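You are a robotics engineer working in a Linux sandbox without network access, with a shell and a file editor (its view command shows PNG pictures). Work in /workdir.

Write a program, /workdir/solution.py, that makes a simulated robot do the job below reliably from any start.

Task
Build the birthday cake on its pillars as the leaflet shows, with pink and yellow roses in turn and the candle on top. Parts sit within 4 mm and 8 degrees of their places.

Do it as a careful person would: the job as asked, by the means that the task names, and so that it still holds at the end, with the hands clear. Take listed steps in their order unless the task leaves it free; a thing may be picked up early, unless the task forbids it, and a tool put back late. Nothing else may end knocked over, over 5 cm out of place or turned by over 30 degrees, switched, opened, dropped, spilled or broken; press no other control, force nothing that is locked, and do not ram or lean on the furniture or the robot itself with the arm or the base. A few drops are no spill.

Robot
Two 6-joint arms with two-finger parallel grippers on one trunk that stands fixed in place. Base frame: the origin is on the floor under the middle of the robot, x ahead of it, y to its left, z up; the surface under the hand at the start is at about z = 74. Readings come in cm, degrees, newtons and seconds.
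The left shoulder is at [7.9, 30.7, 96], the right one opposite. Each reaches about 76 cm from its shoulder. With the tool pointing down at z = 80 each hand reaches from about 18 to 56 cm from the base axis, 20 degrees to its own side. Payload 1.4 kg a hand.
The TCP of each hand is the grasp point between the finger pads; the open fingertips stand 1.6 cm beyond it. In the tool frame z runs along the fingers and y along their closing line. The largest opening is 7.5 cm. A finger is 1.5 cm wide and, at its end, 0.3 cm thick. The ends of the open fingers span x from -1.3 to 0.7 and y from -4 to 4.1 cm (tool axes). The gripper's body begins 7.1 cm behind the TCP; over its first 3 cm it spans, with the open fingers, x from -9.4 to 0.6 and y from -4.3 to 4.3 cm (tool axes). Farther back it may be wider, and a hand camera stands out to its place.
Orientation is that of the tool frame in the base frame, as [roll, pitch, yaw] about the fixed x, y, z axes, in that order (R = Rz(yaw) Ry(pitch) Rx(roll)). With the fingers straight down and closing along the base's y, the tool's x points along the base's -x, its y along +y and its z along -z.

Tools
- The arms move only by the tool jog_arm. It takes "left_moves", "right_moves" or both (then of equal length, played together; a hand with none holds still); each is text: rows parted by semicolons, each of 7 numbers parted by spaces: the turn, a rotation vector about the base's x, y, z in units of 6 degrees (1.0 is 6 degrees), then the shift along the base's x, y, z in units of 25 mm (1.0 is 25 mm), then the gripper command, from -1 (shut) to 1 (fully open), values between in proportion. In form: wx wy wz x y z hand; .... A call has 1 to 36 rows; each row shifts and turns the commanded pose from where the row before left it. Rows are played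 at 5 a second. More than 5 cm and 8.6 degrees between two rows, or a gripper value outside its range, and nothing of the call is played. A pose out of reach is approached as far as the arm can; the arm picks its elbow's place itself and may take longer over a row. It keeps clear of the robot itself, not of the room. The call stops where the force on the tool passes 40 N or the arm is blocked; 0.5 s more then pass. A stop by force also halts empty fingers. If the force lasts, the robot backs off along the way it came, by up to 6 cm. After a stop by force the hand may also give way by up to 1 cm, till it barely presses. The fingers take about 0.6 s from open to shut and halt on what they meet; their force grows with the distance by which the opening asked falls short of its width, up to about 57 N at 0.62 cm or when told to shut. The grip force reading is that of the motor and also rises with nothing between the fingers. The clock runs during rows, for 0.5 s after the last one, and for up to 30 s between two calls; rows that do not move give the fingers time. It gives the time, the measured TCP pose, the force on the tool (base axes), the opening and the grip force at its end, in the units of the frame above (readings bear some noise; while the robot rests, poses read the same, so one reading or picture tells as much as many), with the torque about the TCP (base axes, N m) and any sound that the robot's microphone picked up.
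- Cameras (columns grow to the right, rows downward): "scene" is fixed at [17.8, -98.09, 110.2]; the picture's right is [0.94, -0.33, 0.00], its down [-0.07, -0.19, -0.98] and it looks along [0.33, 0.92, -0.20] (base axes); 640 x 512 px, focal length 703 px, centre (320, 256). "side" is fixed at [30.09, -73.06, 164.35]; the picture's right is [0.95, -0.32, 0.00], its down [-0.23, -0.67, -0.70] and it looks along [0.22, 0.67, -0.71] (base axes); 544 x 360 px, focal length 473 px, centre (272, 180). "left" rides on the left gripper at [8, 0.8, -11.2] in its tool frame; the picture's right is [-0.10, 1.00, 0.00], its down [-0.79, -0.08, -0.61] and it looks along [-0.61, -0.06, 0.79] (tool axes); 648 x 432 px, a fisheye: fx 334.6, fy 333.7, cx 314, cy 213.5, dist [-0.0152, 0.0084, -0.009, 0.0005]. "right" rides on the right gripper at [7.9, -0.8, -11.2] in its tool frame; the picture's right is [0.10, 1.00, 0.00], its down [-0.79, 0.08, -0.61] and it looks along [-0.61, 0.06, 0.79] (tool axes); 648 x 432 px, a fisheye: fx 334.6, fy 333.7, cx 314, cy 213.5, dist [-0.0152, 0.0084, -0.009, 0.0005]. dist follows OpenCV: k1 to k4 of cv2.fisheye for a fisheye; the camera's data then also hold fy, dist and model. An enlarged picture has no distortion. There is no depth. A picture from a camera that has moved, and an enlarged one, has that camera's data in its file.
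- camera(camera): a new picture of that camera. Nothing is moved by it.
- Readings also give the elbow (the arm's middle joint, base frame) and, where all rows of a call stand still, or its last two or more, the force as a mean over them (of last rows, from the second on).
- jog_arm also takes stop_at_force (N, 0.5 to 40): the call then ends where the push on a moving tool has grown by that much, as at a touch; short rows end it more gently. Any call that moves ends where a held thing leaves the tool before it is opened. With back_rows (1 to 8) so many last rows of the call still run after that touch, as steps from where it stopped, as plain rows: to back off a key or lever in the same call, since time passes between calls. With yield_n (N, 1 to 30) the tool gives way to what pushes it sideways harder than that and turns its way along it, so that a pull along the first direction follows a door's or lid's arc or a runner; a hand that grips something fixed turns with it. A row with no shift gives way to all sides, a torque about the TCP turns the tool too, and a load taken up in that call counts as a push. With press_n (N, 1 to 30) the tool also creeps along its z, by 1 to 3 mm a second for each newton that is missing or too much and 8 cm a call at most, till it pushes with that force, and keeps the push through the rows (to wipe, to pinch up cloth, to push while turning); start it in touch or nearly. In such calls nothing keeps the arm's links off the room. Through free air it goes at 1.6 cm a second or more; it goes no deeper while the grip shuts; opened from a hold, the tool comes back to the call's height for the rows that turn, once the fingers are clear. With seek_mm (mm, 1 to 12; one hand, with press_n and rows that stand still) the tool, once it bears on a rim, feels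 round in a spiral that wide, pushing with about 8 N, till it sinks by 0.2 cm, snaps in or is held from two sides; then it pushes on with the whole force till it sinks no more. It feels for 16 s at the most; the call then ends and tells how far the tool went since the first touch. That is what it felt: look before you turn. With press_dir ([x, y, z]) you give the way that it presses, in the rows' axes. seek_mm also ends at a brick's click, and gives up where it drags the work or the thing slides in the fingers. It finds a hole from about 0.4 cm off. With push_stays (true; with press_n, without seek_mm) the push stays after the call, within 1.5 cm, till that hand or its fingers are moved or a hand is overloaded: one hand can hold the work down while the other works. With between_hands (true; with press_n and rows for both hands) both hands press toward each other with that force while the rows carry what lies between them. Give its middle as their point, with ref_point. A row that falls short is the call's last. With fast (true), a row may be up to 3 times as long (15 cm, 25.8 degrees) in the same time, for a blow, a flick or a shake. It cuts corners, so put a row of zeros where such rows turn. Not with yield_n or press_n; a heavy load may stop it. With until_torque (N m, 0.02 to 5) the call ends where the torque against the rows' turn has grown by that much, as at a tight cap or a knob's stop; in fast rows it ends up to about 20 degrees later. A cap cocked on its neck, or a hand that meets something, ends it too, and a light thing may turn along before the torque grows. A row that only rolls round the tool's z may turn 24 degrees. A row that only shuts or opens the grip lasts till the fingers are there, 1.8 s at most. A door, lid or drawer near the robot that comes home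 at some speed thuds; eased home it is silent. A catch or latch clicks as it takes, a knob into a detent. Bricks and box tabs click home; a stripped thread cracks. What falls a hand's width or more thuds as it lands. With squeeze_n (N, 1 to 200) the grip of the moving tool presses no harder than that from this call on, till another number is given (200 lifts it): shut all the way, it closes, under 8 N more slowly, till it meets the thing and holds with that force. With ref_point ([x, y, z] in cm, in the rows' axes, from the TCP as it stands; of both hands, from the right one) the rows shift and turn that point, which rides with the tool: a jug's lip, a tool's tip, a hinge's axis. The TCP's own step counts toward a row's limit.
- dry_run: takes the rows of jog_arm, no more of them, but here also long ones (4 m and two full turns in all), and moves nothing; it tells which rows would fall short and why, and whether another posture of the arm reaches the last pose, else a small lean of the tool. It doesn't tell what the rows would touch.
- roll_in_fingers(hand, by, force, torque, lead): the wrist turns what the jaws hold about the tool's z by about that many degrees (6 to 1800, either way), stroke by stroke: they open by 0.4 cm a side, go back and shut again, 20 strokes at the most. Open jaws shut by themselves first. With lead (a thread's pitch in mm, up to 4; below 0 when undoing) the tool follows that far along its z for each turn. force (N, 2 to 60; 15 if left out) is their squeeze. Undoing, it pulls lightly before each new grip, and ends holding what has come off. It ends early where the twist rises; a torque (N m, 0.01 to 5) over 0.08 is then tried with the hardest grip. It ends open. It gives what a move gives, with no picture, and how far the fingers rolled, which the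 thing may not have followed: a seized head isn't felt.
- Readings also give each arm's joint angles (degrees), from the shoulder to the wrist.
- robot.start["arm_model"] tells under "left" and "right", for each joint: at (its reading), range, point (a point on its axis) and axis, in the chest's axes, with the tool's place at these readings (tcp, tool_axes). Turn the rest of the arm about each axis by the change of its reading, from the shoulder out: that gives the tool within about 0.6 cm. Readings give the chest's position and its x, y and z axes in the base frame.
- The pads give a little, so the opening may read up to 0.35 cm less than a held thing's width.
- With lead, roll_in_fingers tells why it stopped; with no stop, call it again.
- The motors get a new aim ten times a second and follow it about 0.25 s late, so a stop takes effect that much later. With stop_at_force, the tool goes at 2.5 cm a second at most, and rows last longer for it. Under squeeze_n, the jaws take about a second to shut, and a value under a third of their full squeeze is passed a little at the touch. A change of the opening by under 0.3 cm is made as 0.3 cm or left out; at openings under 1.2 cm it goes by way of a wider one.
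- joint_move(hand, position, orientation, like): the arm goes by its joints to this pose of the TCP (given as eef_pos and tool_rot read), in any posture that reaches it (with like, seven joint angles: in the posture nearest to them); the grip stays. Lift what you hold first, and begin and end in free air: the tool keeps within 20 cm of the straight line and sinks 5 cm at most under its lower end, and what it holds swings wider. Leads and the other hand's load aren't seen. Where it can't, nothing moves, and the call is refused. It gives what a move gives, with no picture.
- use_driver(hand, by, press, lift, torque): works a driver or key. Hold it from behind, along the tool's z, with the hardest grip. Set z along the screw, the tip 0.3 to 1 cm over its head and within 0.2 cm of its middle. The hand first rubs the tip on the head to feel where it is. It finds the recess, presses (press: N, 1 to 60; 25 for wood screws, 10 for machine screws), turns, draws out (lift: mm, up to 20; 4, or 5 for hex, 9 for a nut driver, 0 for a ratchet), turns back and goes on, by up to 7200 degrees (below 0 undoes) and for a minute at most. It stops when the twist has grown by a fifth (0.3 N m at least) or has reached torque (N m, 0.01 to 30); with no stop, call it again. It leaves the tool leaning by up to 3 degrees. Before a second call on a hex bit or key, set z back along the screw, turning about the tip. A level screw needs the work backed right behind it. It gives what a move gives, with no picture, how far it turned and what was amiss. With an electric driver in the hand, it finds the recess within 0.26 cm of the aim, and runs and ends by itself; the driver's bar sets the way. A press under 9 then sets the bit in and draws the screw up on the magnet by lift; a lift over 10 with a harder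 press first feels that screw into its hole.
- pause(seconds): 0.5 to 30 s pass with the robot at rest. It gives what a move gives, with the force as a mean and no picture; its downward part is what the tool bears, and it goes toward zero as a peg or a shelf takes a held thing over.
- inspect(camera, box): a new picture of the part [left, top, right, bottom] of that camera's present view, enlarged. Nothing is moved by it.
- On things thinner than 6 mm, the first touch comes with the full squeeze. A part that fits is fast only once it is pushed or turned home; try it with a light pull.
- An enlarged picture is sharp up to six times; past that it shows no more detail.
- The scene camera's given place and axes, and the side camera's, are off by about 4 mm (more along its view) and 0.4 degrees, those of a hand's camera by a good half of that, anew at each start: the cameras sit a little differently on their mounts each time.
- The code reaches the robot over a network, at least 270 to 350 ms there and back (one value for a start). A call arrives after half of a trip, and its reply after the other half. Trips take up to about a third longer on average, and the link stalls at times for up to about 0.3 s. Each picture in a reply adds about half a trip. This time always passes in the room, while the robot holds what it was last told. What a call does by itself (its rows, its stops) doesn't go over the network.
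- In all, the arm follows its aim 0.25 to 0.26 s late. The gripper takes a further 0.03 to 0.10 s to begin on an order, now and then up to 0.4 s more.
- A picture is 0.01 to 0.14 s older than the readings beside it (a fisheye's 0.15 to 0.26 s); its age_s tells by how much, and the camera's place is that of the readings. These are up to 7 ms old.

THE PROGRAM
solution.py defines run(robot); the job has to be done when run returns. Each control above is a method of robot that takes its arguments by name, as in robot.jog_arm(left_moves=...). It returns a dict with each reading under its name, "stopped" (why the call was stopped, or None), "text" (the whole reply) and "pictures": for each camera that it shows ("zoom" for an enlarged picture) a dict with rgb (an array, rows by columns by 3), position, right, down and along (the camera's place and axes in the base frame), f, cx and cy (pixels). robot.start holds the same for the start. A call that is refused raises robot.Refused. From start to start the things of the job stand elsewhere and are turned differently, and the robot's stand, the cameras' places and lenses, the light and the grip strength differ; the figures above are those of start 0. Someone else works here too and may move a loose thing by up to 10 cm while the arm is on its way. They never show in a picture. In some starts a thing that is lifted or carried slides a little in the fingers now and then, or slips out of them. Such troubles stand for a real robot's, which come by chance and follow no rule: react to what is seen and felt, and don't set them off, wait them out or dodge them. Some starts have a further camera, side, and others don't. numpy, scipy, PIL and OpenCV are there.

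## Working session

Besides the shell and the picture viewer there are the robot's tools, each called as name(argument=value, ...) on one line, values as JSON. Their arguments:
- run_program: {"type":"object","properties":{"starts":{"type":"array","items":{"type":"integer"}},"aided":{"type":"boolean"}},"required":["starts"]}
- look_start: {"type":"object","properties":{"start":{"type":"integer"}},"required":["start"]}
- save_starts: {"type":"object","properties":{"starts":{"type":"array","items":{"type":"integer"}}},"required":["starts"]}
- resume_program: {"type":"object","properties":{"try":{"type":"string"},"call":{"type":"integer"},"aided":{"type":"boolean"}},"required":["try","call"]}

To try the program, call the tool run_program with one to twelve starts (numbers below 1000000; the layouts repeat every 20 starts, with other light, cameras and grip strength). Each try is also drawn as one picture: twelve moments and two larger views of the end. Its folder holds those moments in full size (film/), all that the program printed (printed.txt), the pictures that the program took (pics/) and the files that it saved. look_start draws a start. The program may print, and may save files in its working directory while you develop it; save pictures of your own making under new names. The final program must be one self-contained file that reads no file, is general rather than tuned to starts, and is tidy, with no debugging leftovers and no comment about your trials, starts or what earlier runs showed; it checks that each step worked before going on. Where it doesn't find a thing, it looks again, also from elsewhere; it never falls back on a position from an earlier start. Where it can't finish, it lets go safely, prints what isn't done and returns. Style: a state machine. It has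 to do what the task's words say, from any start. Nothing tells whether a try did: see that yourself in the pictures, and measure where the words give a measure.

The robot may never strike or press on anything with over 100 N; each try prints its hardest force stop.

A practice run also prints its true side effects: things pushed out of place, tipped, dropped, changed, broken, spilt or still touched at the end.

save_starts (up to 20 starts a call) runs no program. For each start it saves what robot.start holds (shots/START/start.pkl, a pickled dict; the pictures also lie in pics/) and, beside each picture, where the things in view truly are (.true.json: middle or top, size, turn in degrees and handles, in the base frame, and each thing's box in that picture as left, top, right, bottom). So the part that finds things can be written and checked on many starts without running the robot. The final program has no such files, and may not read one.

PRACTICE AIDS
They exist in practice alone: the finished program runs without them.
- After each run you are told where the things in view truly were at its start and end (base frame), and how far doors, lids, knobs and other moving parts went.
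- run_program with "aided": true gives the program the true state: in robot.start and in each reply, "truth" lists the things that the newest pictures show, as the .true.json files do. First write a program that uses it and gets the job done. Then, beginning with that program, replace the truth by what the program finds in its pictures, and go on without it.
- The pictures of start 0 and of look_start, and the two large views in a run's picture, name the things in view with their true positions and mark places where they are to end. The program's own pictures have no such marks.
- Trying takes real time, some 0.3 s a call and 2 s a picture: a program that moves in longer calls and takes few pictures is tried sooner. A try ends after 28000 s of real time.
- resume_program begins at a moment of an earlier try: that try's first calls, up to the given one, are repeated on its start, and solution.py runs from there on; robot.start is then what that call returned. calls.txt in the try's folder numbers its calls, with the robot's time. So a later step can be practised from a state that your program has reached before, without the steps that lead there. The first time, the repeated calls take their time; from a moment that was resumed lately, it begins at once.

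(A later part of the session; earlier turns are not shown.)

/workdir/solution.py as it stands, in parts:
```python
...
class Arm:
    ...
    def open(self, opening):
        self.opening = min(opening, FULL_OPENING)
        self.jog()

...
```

```bash
cd /workdir && cat src/10_geometry.py src/20_vision.py
```

```text
"""Builds the birthday cake in the leaflet's order: pillars, pink roses, yellow roses, plate, top tier, candle.

The arms' readings are too rough for the pegs, so each grasp and each insertion is steered by sight:
solid models of the kit are fitted to the outlines in the pictures, which tells where the hands, the
held part and its seat truly are. Lengths are in cm; poses are 4 x 4 matrices in the base frame.
"""
import itertools
from collections import namedtuple

import cv2
import numpy as np
from scipy.spatial import ConvexHull
from scipy.spatial.transform import Rotation

UP = np.array([0.0, 0.0, 1.0])
norm = np.linalg.norm


# ---------------------------------------------------------------- poses

def unit(v):
    return v / np.maximum(norm(v, axis=-1, keepdims=True), 1e-9)


def turn(vector):
    return Rotation.from_rotvec(vector).as_matrix()


def turn_vector(matrix):
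    return Rotation.from_matrix(matrix).as_rotvec()


def yawed(degrees):
    return turn(np.radians(degrees) * UP)


def heading(vector):
    return np.degrees(np.arctan2(vector[1], vector[0]))


def wrapped(angle, period=360.0):
    return (angle + period / 2) % period - period / 2


def pose(position=(0, 0, 0), axes=None):
    T = np.eye(4)
    T[:3, 3] = position
    if axes is not None:
        T[:3, :3] = axes
    return T


def inverse(T):
    return pose(-T[:3, 3] @ T[:3, :3], T[:3, :3].T)


def carried(T, points):
    return np.asarray(points, float) @ T[:3, :3].T + T[:3, 3]


def shifted(T, by):
    return pose(T[:3, 3] + by, T[:3, :3])


def swing(a, b):
    """The smallest turn that takes direction a to direction b."""
    axis = np.cross(a, b)
    return turn(unit(axis) * np.arctan2(norm(axis), a @ b))


def lean(T):
    """Degrees between a pose's z axis and the vertical."""
    return np.degrees(np.arccos(np.clip(T[2, 2], -1, 1)))


class Frame:
    """A pose, which may ride on another frame."""

    def __init__(self, local=None, parent=None):
        self.local = pose() if local is None else local
        self.parent = parent

    @property
    def T(self):
        return self.local if self.parent is None else self.parent.T @ self.local

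    @T.setter
    def T(self, T):
        self.local = T if self.parent is None else inverse(self.parent.T) @ T

    @property
    def position(self):
        return self.T[:3, 3]

    def attach(self, parent):
        T = self.T
        self.parent = parent
        self.T = T

    def rides_on(self, frame):
        return self is frame or (self.parent is not None and self.parent.rides_on(frame))


# ---------------------------------------------------------------- solid models

# Each colour as log brightness, log(red / green) and log(green / blue). Only the steps from one colour
# to the next are looked for, which a camera's exposure and colour cast leave alone.
COLOURS = {
    "white": (0.0, 0.0, 0.0), "cream": (-0.1, 0.035, 0.1), "wood": (-0.5, 0.15, 0.25),
    "blue": (-0.5, -0.18, -0.17), "wax": (-0.55, -0.34, -0.29), "pink": (-0.3, 0.26, -0.1),
    "rose": (-0.45, 0.48, -0.17), "yellow": (-0.45, 0.14, 0.75), "silver": (-0.3, 0.0, 0.0),
    "hole": (-1.15, 0.18, 0.38), "pink hole": (-1.15, 0.36, -0.12), "shade": (-0.55, 0.0, 0.0),
    "black": (-1.3, 0.0, 0.0),
}
COLOUR_NAMES = list(COLOURS)
COLOUR_TABLE = np.array(list(COLOURS.values()))


class Solid:
    """A convex piece of one colour. slack is how far its real outline may stray; None keeps it out of fits."""

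    def __init__(self, points, colour, slack=0.01):
        points = np.asarray(points, float)
        hull = ConvexHull(points)
        self.colour, self.slack = COLOUR_NAMES.index(colour), slack
        self.points = points[hull.vertices]
        self.centre = (points.min(0) + points.max(0)) / 2
        self.radius = norm(points - self.centre, axis=1).max()
        self.planes = np.unique(hull.equations.round(6), axis=0)
        ends, faces = [], []
        for face, neighbours in enumerate(hull.neighbors):
            for corner, other in enumerate(neighbours):
                pair = hull.equations[[face, other]]
                if face < other and np.abs(pair[0] - pair[1]).max() > 1e-5:
                    a, b = points[np.delete(hull.simplices[face], corner)]
                    cuts = np.linspace(a, b, int(norm(b - a) / 1.5) + 2)
                    ends += list(zip(cuts, cuts[1:]))
                    faces += [pair] * (len(cuts) - 1)
        self.edges, self.edge_faces = np.array(ends), np.array(faces)

    def outline(self, eye):
        """The edges that bound the piece as seen from eye."""
        facing = self.edge_faces @ np.append(eye, 1) > 0
        return self.edges[facing[:, 0] != facing[:, 1]]

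    def hit(self, eye, rays):
        """How far each ray from eye runs before it enters the piece; infinite where it misses."""
        rate = rays @ self.planes[:, :3].T
        reach = -(self.planes @ np.append(eye, 1)) / np.where(np.abs(rate) < 1e-9, 1e-9, rate)
        enter = np.where(rate < -1e-9, reach, -np.inf).max(1)
        leave = np.where(rate < -1e-9, np.inf, reach).min(1)
        return np.where((enter < leave) & (enter > 0), enter, np.inf)

    def distance(self, points):
        """A lower bound of each point's distance from the piece; negative inside."""
        return (points @ self.planes[:, :3].T + self.planes[:, 3]).max(-1)


def block(x, y, z, colour, slack=0.01):
    return Solid(list(itertools.product(x, y, z)), colour, slack)


def lathe(profile, colour, slack=0.01, at=(0, 0)):
    """A convex solid of revolution from (radius, height) pairs."""
    sides = 24 + 4 * int(max(r for r, _ in profile))
    angles = np.arange(sides) * 2 * np.pi / sides
    return Solid([(at[0] + r * np.cos(a), at[1] + r * np.sin(a), z) for r, z in profile for a in angles], colour, slack)


def hole(radius, z, at=(0, 0), colour="hole"):
    return lathe([(radius, z), (radius, z + 0.004)], colour, 0.005, at)


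def on_ring(radius, degrees):
    return [radius * yawed(a)[:2, 0] for a in degrees]


class Body(Frame):
    def __init__(self, name, solids, local=None, parent=None):
        super().__init__(local, parent)
        self.name, self.solids = name, solids


TABLE = 74.0

# The board's frame lies in the middle of its top, with x across it toward the pillar racks.
ROSE_SLOTS = [(-10, side * y, 2.0) for side in (1, -1) for y in (16, 22.5, 29)]
PILLAR_SLOTS = [(10, side * y, 3.0) for side in (1, -1) for y in (23, 29)]
CANDLE_SLOT = (0, -29, 2.0)
PLATE_STAND = (0, 22, 1.2)
BOARD_THICKNESS = 0.8

# The cake's frame lies in the middle of its top; each part's frame lies at its foot.
CAKE_HEIGHT = 7.2
PILLAR_HOLES = on_ring(3.394, range(45, 360, 90))
ROSE_HOLES = on_ring(6.3, range(30, 360, 60))


def board_solids():
    solids = [block((-14, 14), (-33, 33), (-BOARD_THICKNESS - 0.1, -0.03), "blue", 0.04),
              block((-1.3, 1.3), (-30.3, -27.7), (0, 2), "wood", 0.02),
              lathe([(2, 0), (2, PLATE_STAND[2])], "wood", 0.02, PLATE_STAND)]
    for side in (1, -1):
        solids.append(block((-11.3, -8.7), (side * 14.7, side * 30.3), (0, 2), "wood", 0.02))
        solids.append(block((8.7, 11.3), (side * 21.7, side * 30.3), (0, 3), "wood", 0.02))
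    solids += [hole(0.38, slot[2], slot) for slot in ROSE_SLOTS + [CANDLE_SLOT]]
    return solids + [hole(0.68, slot[2], slot) for slot in PILLAR_SLOTS]


def cake_solids():
    return ([lathe([(10, -7.2), (10, -6.2)], "silver", None), lathe([(8, -6.2), (8, 0)], "cream", 0.04),
             lathe([(8.3, -6.2), (8.5, -5.85), (8.3, -5.5)], "pink", None),
             lathe([(8.1, -0.5), (8.25, -0.27), (8.1, -0.05)], "pink", 0.08)]
            + [hole(0.65, 0, at) for at in PILLAR_HOLES] + [hole(0.35, 0, at) for at in ROSE_HOLES])


def pillar_solids():
    return [lathe([(0.4, 0), (0.6, 0.45), (0.6, 6.2)], "white"), lathe([(0.84, 6.2), (0.84, 6.5)], "white"),
            lathe([(0.79, 6.5), (0.79, 10.2)], "white", 0.025), lathe([(0.84, 10.2), (0.84, 10.5)], "white"),
            lathe([(0.3, 10.5), (0.3, 10.9), (0.15, 11.3)], "white")]


def rose_solids(colour):
    return [lathe([(0.12, 0), (0.3, 0.4), (0.3, 1.6)], "white"), lathe([(0.74, 1.6), (1.05, 2.0)], colour, 0.04),
            lathe([(1.13, 2.0), (1.13, 2.77)], colour, 0.05), lathe([(0.84, 2.77), (0.84, 3.0)], colour, 0.05),
            lathe([(0.5, 3.0), (0.5, 3.2)], colour, 0.05)]


def plate_solids():
    return ([lathe([(4.7, 0), (4.7, 0.4)], "white", 0.08), lathe([(0.6, 0.4), (0.6, 2.7), (0.35, 3.1)], "white")]
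            + [hole(0.39, 0.4, at, "shade") for at in PILLAR_HOLES])


def tier_solids():
    beads = [lathe([(0.26, 4.45), (0.26, 4.65), (0.12, 4.78)], "cream", None, at) for at in on_ring(2.6, range(0, 360, 10))]
    return [lathe([(2.8, 0), (2.8, 4.5)], "pink"), hole(0.35, 4.5, colour="pink hole")] + beads


def candle_solids():
    return [lathe([(0.12, 0), (0.3, 0.4), (0.3, 1.4)], "white"), lathe([(0.8, 1.4), (0.8, 2.0)], "white"),
            lathe([(0.6, 2.0), (0.6, 5.7), (0.2, 6.2)], "wax")]


# A finger in the tool frame, from its tip back: z, least x, inner y and outer y (both from the pad).
FINGER = [(1.5, -0.8, 0.0, 0.24), (-1.0, -2.7, 0.05, 0.75), (-5.0, -6.2, 0.3, 2.35), (-6.1, -9.4, 0.4, 2.35)]
FINGER_BACK = 0.65
FINGERTIP = np.array([0.7, 0.0, 1.6])
FULL_OPENING = 7.5


def gripper_blocks(opening):
    """The fingers, the gripper's body, the wrist and the camera on its stalk, each by its 2 x 2 x 2 corners."""
    blocks = [[[[(x, side * (opening / 2 + y), z) for y in (inner, outer)] for x in (front, FINGER_BACK)]
               for z, front, inner, outer in pair] for side in (1, -1) for pair in zip(FINGER, FINGER[1:])]
    half = max(4.3, opening / 2 + 2.35)
    for spans in (((-9.4, 0.6), (-half, half), (-6.3, -7.1)), ((-9.4, 0.6), (-4.3, 4.3), (-7.1, -10.1)),
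                  ((-8, -1), (-3.5, 3.5), (-10.1, -22)), ((-1, 10.5), (-2.2, 2.2), (-11.3, -13.5))):
        blocks.append(list(itertools.product(*spans)))
    return [np.reshape(corners, (2, 2, 2, 3)) for corners in blocks]


def gripper_solids(opening):
    return [Solid(corners.reshape(8, 3), "black", None) for corners in gripper_blocks(opening)]


def gripper_points(opening):
    """Points all over the gripper's surface, closest together on the fingers."""
    points = []
    for corners in gripper_blocks(opening):
        spacing = 0.45 if corners[..., 2].max() > -2 else 1.2
        shares = [np.linspace(0, 1, int(norm(np.diff(corners, axis=k), axis=-1).max() / spacing) + 2) for k in range(3)]
        grid = np.einsum("ia,jb,kc,abcd->ijkd", *(np.c_[1 - s, s] for s in shares), corners)
        skin = np.ones(grid.shape[:3], bool)
        skin[1:-1, 1:-1, 1:-1] = False
        points.append(grid[skin])
    return np.vstack(points)


def finger_face_solids(opening):
    """The fingers' narrow sides, which face the hand's camera."""
    return [Solid([(x, side * (opening / 2 + y), z) for z, _, inner, outer in pair for y in (inner, outer)
                   for x in (FINGER_BACK - 0.01, FINGER_BACK)], "black")
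            for side in (1, -1) for pair in zip(FINGER, FINGER[1:])]


# ---------------------------------------------------------------- pictures

class View:
    """A picture, with the frame of the camera that took it."""

    def __init__(self, picture, camera):
        self.picture, self.camera = picture, camera
        self.rgb = np.asarray(picture["rgb"], np.float32)
        self.size = np.array(self.rgb.shape[1::-1])
        self.f = picture["f"]
        self.smooth = cv2.GaussianBlur(self.rgb, (0, 0), 0.8)
        self.layers = {}

    def project(self, points):
        x, y, z = np.moveaxis(carried(inverse(self.camera.T), points), -1, 0)
        p = self.picture
        if p.get("model") == "fisheye":
            r = np.hypot(x, y) + 1e-9
            angle = np.arctan2(r, z)
            inner = np.minimum(angle, 1.2)
            scale = angle * (1 + sum(k * inner ** (2 * i + 2) for i, k in enumerate(p["dist"]))) / r
        else:
            scale = 1 / np.maximum(z, 0.05)
        return np.stack([p["cx"] - 0.5 + self.f * x * scale, p["cy"] - 0.5 + p.get("fy", self.f) * y * scale], -1)

    def slope(self, points):
        """How the pixel of each point moves with the point (N x 2 x 3)."""
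        return np.stack([self.project(points + step) - self.project(points - step) for step in np.eye(3) * 0.01], -1) / 0.02

    def shows(self, pixels, margin=5):
        inside = np.all((pixels > margin) & (pixels < self.size - 1 - margin), -1)
        if self.picture.get("model") == "fisheye":
            inside &= norm(pixels - (self.picture["cx"], self.picture["cy"]), axis=-1) < 0.99 * self.f
        return inside

    def colours(self, pixels, blur):
        """The picture, blurred, at these pixels (N x M x 2), in the terms of COLOURS."""
        if blur not in self.layers:
            r, g, b = cv2.split(np.log(cv2.GaussianBlur(self.rgb, (0, 0), blur) + 8))
            self.layers[blur] = cv2.merge([(r + g + b) / 3, r - g, g - b])
        return sampled(self.layers[blur], pixels)


def sampled(image, pixels):
    return cv2.remap(image, pixels.astype(np.float32), None, cv2.INTER_LINEAR, borderMode=cv2.BORDER_REPLICATE)


def first_hits(eye, targets, bodies):
    """For the rays from eye through the targets: the distance, body index and colour of what each meets first."""
    rays = unit(targets - eye)
    depth, owner, colour = np.full(len(rays), np.inf), np.full(len(rays), -1), np.full(len(rays), -1)
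    for index, body in enumerate(bodies):
        back = inverse(body.T)
        origin, local = carried(back, eye), rays @ back[:3, :3].T
        for solid in body.solids:
            to_centre = solid.centre - origin
            near = np.flatnonzero((local @ to_centre) ** 2 > to_centre @ to_centre - solid.radius ** 2)
            if len(near):
                reach = solid.hit(origin, local[near])
                nearer = reach < depth[near]
                near = near[nearer]
                depth[near], owner[near], colour[near] = reach[nearer], index, solid.colour
    return depth, owner, colour


class Outline:
    """Points along the visible outlines of some bodies in a view, with the colour step to expect at each."""

    SPACING = 5.0

    def __init__(self, view, bodies, world, whole=False):
        """whole is for an outline that is to be tried elsewhere: it keeps the points outside the picture."""
        self.view, self.bodies = view, bodies
        # Past the kit lies the wooden table, or else something pale: the leaflet or a wall.
        self.backdrops = ("wood", "blue", "cream") if whole else ("wood", "white")
        eye = view.camera.position
        edges, tags = [np.zeros((0, 2, 3))], [np.zeros((0, 6))]
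        for index, body in enumerate(bodies):
            T = body.T
            origin = carried(inverse(T), eye)
            for solid in body.solids:
                if solid.slack is not None:
                    edges.append(carried(T, solid.outline(origin)))
                    tags.append(np.tile([index, solid.colour, solid.slack, *carried(T, solid.points.mean(0))],
                                        (len(edges[-1]), 1)))
        edges, tags = np.concatenate(edges), np.concatenate(tags)
        ends = view.project(edges)
        lengths = norm(ends[:, 1] - ends[:, 0], axis=1) * view.shows(ends, -1000 if whole else -100).all(1)
        total = np.cumsum(lengths)
        marks = np.arange(self.SPACING / 2, lengths.sum() - 1e-6, self.SPACING)
        on = np.searchsorted(total, marks)
        edges, tags = edges[on], tags[on]
        along = edges[:, 0] - edges[:, 1]
        points = edges[:, 1] + along * ((total[on] - marks) / lengths[on])[:, None]
        outward = unit(np.cross(along, points - eye))
        outward *= np.sign(np.sum(outward * (points - tags[:, 3:]), 1))[:, None]
        pixels, slope = view.project(points), view.slope(points)
        normals = unit(np.einsum("nij,nj->ni", slope, along))[:, ::-1] * (1, -1)
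        gain = np.einsum("ni,nij,nj->n", normals, slope, outward)
        normals *= np.sign(gain)[:, None]
        gain = np.maximum(np.abs(gain), 1e-3)

        everything = bodies + [body for body in world if body not in bodies]
        aside = outward * (2.0 / gain)[:, None]
        _, inner_owner, inner = first_hits(eye, points - aside, everything)
        depth, outer_owner, outer = first_hits(eye, points + aside, everything)
        owner = tags[:, 0].astype(int)
        open_sight = first_hits(eye, points + 0.02 * outward, everything)[0] > norm(points - eye, axis=1) - 0.3
        keep = ((view.shows(pixels) | whole) & open_sight & (inner_owner == owner) & (inner == tags[:, 1])
                & (outer != inner) & ((outer_owner == owner) | (depth > norm(points - eye, axis=1) - 1.5))
                & (outer != COLOUR_NAMES.index("silver")) & (outer != COLOUR_NAMES.index("black")))
        self.points, self.pixels, self.normals, self.slope = points, pixels, normals, slope
        self.owner, self.slack, self.inner, self.outer = owner, tags[:, 2] * gain, inner, outer
        self.select(keep)

    def select(self, which):
        for name in ("points", "pixels", "normals", "slope", "owner", "slack", "inner", "outer"):
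            setattr(self, name, getattr(self, name)[which])
        self.steps = [COLOUR_TABLE[self.inner] - COLOUR_TABLE[np.where(self.outer < 0, COLOUR_NAMES.index(name), self.outer)]
                      for name in self.backdrops]
        self.telling = np.all([step.any(1) for step in self.steps], 0)

    def thin(self, most):
        self.select(slice(None, None, len(self) // most + 1))

    def __len__(self):
        return len(self.points)

    def match(self, seen):
        """How well the colour steps seen (N x M x 3) agree with those expected, from 0 to 1."""
        best = 0
        for step in self.steps:
            # Shading upsets brightness, so it counts only where it makes the edge.
            dark = (self.inner >= COLOUR_NAMES.index("hole"))[:, None]
            weights = np.where(dark, (1, 0.1, 0.1), (0.01, 1, 1))
            size = np.sum(weights * step ** 2, 1)[:, None]
            miss = np.einsum("nmc,nc->nm", (seen - step[:, None].astype(np.float32)) ** 2, weights.astype(np.float32))
            best = np.maximum(best, (size - miss) / (size + 0.002))
        return best

    def agreement(self, pixels, scale):
        """match() with the points moved to other pixels (N x M x 2), judged over about scale pixels."""
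        across = scale * self.normals[:, None]
        seen = self.view.colours(pixels - across, scale / 2) - self.view.colours(pixels + across, scale / 2)
        return np.where(self.view.shows(pixels, 0), self.match(seen), 0.15)

    def edges(self, reach):
        """Candidate edges along each point's normal: their offsets in pixels and their merits (both N x M)."""
        offsets = np.arange(-reach - 1, reach + 1.1, 0.5)
        line = self.pixels[:, None] + offsets[:, None] * self.normals[:, None]
        tangent = self.normals[:, None, ::-1] * (1, -1)
        profile = np.mean([sampled(self.view.smooth, line + k * tangent) for k in (-1.5, 0, 1.5)], 0)
        change = profile[:, 2:] - profile[:, :-2]
        sharp = norm(change - 0.5 * change.mean(2, keepdims=True), axis=2)
        before, here, after = sharp[:, :-2], np.ascontiguousarray(sharp[:, 1:-1]), sharp[:, 2:]
        peak = (here >= before) & (here > after)
        fitting = self.agreement(line[:, 2:-2], 3.0)
        # White before something pale has no colour step, but a clear edge there still tells a little.
        fitting = np.maximum(fitting, 0.15 * (self.inner == COLOUR_NAMES.index("white"))[:, None] * (here > 2.5))
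        merit = peak * fitting * here / (cv2.dilate(here, np.ones((1, 11), np.uint8)) + 0.7)
        return offsets[2:-2] + peak * 0.25 * (after - before) / np.maximum(2 * here - before - after, 1e-6), merit

    def motion(self, free):
        """How each point's pixel moves with the free frame's parameters (N x 2 x K)."""
        sense = np.array([body.rides_on(free.frame) for body in self.bodies], float)[self.owner]
        sense -= self.view.camera.rides_on(free.frame)
        arms = self.points - carried(free.frame.T, free.pivot)
        twists = free.twists()
        moves = np.cross(twists[None, :, :3], arms[:, None]) + twists[None, :, 3:]
        return np.einsum("n,nij,nkj->nik", sense, self.slope, moves)


class Free:
    """Lets a fit move a frame: by about so many cm and degrees, along and about some axes through a pivot."""

    def __init__(self, frame, cm, degrees, pivot=(0, 0, 0), axes=None):
        self.frame, self.pivot = frame, pivot
        axes = np.eye(3) if axes is None else axes
        spread = np.r_[np.radians(degrees) * np.ones(3), cm * np.ones(3)]
        self.basis = (np.kron(np.eye(2), axes.T) * spread[:, None])[spread > 0]
        self.spent = np.zeros(len(self.basis))
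        self.covariance = np.eye(len(self.basis))

    def twists(self):
        return self.basis

    def move(self, amounts):
        twist, T = amounts @ self.basis, self.frame.T
        pivot, R = carried(T, self.pivot), turn(twist[:3])
        self.frame.T = pose(pivot - R @ pivot + twist[3:], R) @ T
        self.spent += amounts

    def doubt(self, point=(0, 0, 0)):
        """The standard deviation (cm) that the fit leaves in this point of the frame, in its worst direction."""
        arm = self.frame.T[:3, :3] @ (np.asarray(point) - self.pivot)
        moves = np.cross(self.basis[:, :3], arm) + self.basis[:, 3:]
        return np.sqrt(np.linalg.eigvalsh(moves.T @ self.covariance @ moves)[-1])


def search(views, bodies, world, free):
    """Moves one frame to where the outlines agree best with the views: trial poses, from coarse to fine."""
    dice = np.random.default_rng(0)
    spread = np.eye(len(free.spent))
    for _ in range(2):
        outlines = [o for o in (Outline(view, bodies, world) for view in views) if len(o)]
        motions = [o.motion(free) for o in outlines]
        across = [np.einsum("ni,nik->nk", o.normals, m) for o, m in zip(outlines, motions)]
        count = sum(np.count_nonzero(np.abs(a).sum(1)) for a in across)
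        if count < 8:
            return
        stiffness = sum(a.T @ a for a in across) / count
        best = np.zeros(len(free.spent))
        for _ in range(4):
            scale = 3.0 * 2 ** np.clip(np.round(np.log2(np.sqrt(np.trace(stiffness @ spread)) / 5 + 1e-9)), 0, 3)
            trials = np.vstack([best, dice.multivariate_normal(best, spread, 300)])
            scores = sum(o.agreement(o.pixels[:, None] + np.swapaxes(m @ trials.T, 1, 2), scale).sum(0)
                         for o, m in zip(outlines, motions)) / count
            leaders = trials[np.argsort(0.003 * np.sum((trials + free.spent) ** 2, 1) - scores)[:20]]
            spread = 0.25 * spread + 0.75 * np.atleast_2d(np.cov(leaders.T))
            best = leaders[0]
        free.move(best)


def refine(views, bodies, world, frees):
    """Fits the free frames together to the edges in the views, to a fraction of a pixel."""
    cuts = np.cumsum([0] + [len(free.spent) for free in frees])
    for widths in ((5, 4, 3, 2), (2.5, 2, 1.5, 1.2), (1.2, 1, 1)):
        outlines = [o for o in (Outline(view, bodies, world) for view in views) if len(o)]
        if not outlines:
            return
        J = np.vstack([np.hstack([np.einsum("ni,nik->nk", o.normals, o.motion(free)) for free in frees]) for o in outlines])
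        offsets, merit = (np.vstack(part) for part in zip(*(o.edges(10) for o in outlines)))
        slack = np.concatenate([o.slack for o in outlines])
        spent = np.concatenate([free.spent for free in frees])
        step, rows = np.zeros(len(spent)), np.arange(len(J))
        for width in widths:
            likely = merit * np.exp(-0.5 * (offsets - (J @ step)[:, None]) ** 2 / (width ** 2 + 2 * slack[:, None] ** 2))
            chosen = likely.argmax(1)
            weights = 0.3 * likely[rows, chosen] / (0.25 * width ** 2 + slack ** 2)
            covariance = np.linalg.inv(J.T @ (J * weights[:, None]) + np.eye(len(spent)))
            step = covariance @ (J.T @ (weights * offsets[rows, chosen]) - spent)
        for free, a, b in zip(frees, cuts, cuts[1:]):
            free.move(step[a:b])
            free.covariance = covariance[a:b, a:b]


def support(views, bodies, world):
    """The share of the bodies' outlines that the views bear out, and the number of points that it rests on."""
    found = []
    for outline in (Outline(view, bodies, world) for view in views):
        if len(outline):
            offsets, merit = outline.edges(8)
            near = np.abs(offsets) < 1.2 + 1.5 * outline.slack[:, None]
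            seen = np.any((merit > 0.2) & near, 1)
            # White may show no edge before an unknown backdrop, but it never looks as warm as wood.
            warm = outline.view.colours((outline.pixels - 2.5 * outline.normals)[:, None], 1.5)[:, 0, 1:].sum(1) > 0.25
            found += list(seen[outline.telling | seen | warm])
    return (np.mean(found) if found else 0.0), len(found)


def sweep(views, body, world, poses, shifts, count=4):
    """Tries the body in each pose, moved by each shift; returns the likeliest few that differ, best first."""
    before, trials = body.T, []
    grain = np.sort(norm(shifts - shifts[0], axis=1))[min(1, len(shifts) - 1)]
    others = [other for other in world if not other.rides_on(body)]
    for T in poses:
        body.T = T
        scores = np.zeros(len(shifts))
        for outline in (Outline(view, [body], [], whole=True) for view in views):
            if len(outline):
                view = outline.view
                outline.thin(100)
                eye = view.camera.position
                scale = 3.0 * 2 ** np.clip(np.round(np.log2(grain * view.f / norm(T[:3, 3] - eye) / 5 + 1e-9)), 0, 3)
                score = outline.agreement(view.project(outline.points[:, None] + shifts), scale).mean(0)
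                if others:
                    middles = outline.points.mean(0) + shifts
                    score[first_hits(eye, middles, others)[0] < norm(middles - eye, axis=1) - 1] = 0.15
                scores += score
        trials += [(scores[i], shifted(T, shifts[i])) for i in np.argsort(-scores)[:10 * count]]
    body.T = before
    best = []
    for _, T in sorted(trials, key=lambda trial: -trial[0]):
        if all(norm(T[:3, 3] - B[:3, 3]) > 2.5 * grain or norm(T[:3, :3] - B[:3, :3]) > 0.6 for B in best):
            best.append(T)
            if len(best) == count:
                break
    return best


def grid(half_x, half_y, step):
    xs, ys = (np.arange(-(half // step), half // step + 1) * step for half in (half_x, half_y))
    return np.array(list(itertools.product(xs, ys, [0.0])))
```

```bash
cd /workdir && cat tools/build.sh tools/resume.sh tools/ed.py && tools/build.sh && python3 -c "import ast;ast.parse(open('solution.py').read())" && wc solution.py && df -h /workdir | tail -1 && ls runs | tail -20
```

```text
#!/bin/bash
# usage: build.sh [final]
cd /workdir
cat src/[1-8]*.py > solution.py
if [ "$1" != final ]; then
  echo "STATES = $(sed -n '/-- states/,$p' src/*_task.py | grep -oP '^    def \K\w+' | python3 -c 'import sys;print(sys.stdin.read().split())')" >> solution.py
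  cat src/90_dev.py >> solution.py
  [ -n "$1" ] && cat "$1" >> solution.py
fi
python3 -m py_compile solution.py; wc -l solution.py
#!/bin/bash
# usage: resume.sh RUN CALL
cd /workdir
python3 -c "
import pickle,base64
S=pickle.load(open('runs/$1/states.pkl','rb'));print('RESUME =',base64.b64encode(S[$2]))" > /tmp/resume.py && tools/build.sh /tmp/resume.py
def sub(f,a,b,n=1):
    f={'g':'/workdir/src/10_geometry.py','v':'/workdir/src/20_vision.py','a':'/workdir/src/30_arms.py','t':'/workdir/src/40_task.py','d':'/workdir/src/90_dev.py','s':'/workdir/src/35_scene.py'}.get(f,f)
    s=open(f).read();assert a in s,(f,a);assert n==0 or s.count(a)==n,(s.count(a),a);open(f,'w').write(s.replace(a,b))
def between(f,a,z,b):
    f={'g':'/workdir/src/10_geometry.py','v':'/workdir/src/20_vision.py','a':'/workdir/src/30_arms.py','t':'/workdir/src/40_task.py','d':'/workdir/src/90_dev.py','s':'/workdir/src/35_scene.py'}.get(f,f)
    s=open(f).read();i=s.index(a);j=s.index(z,i+1);open(f,'w').write(s[:i]+b+s[j:])
1426 solution.py
 1426  8365 69913 solution.py
/dev/vda        252G  3.2G   79G   4% /
006_start1
007_start1
007_start2
007_start3
007_start4
008_start1
008_start2
008_start3
009_start0
009_start10
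009_start11
009_start12
009_start2
009_start3
009_start4
009_start5
009_start6
009_start7
009_start8
009_start9
```

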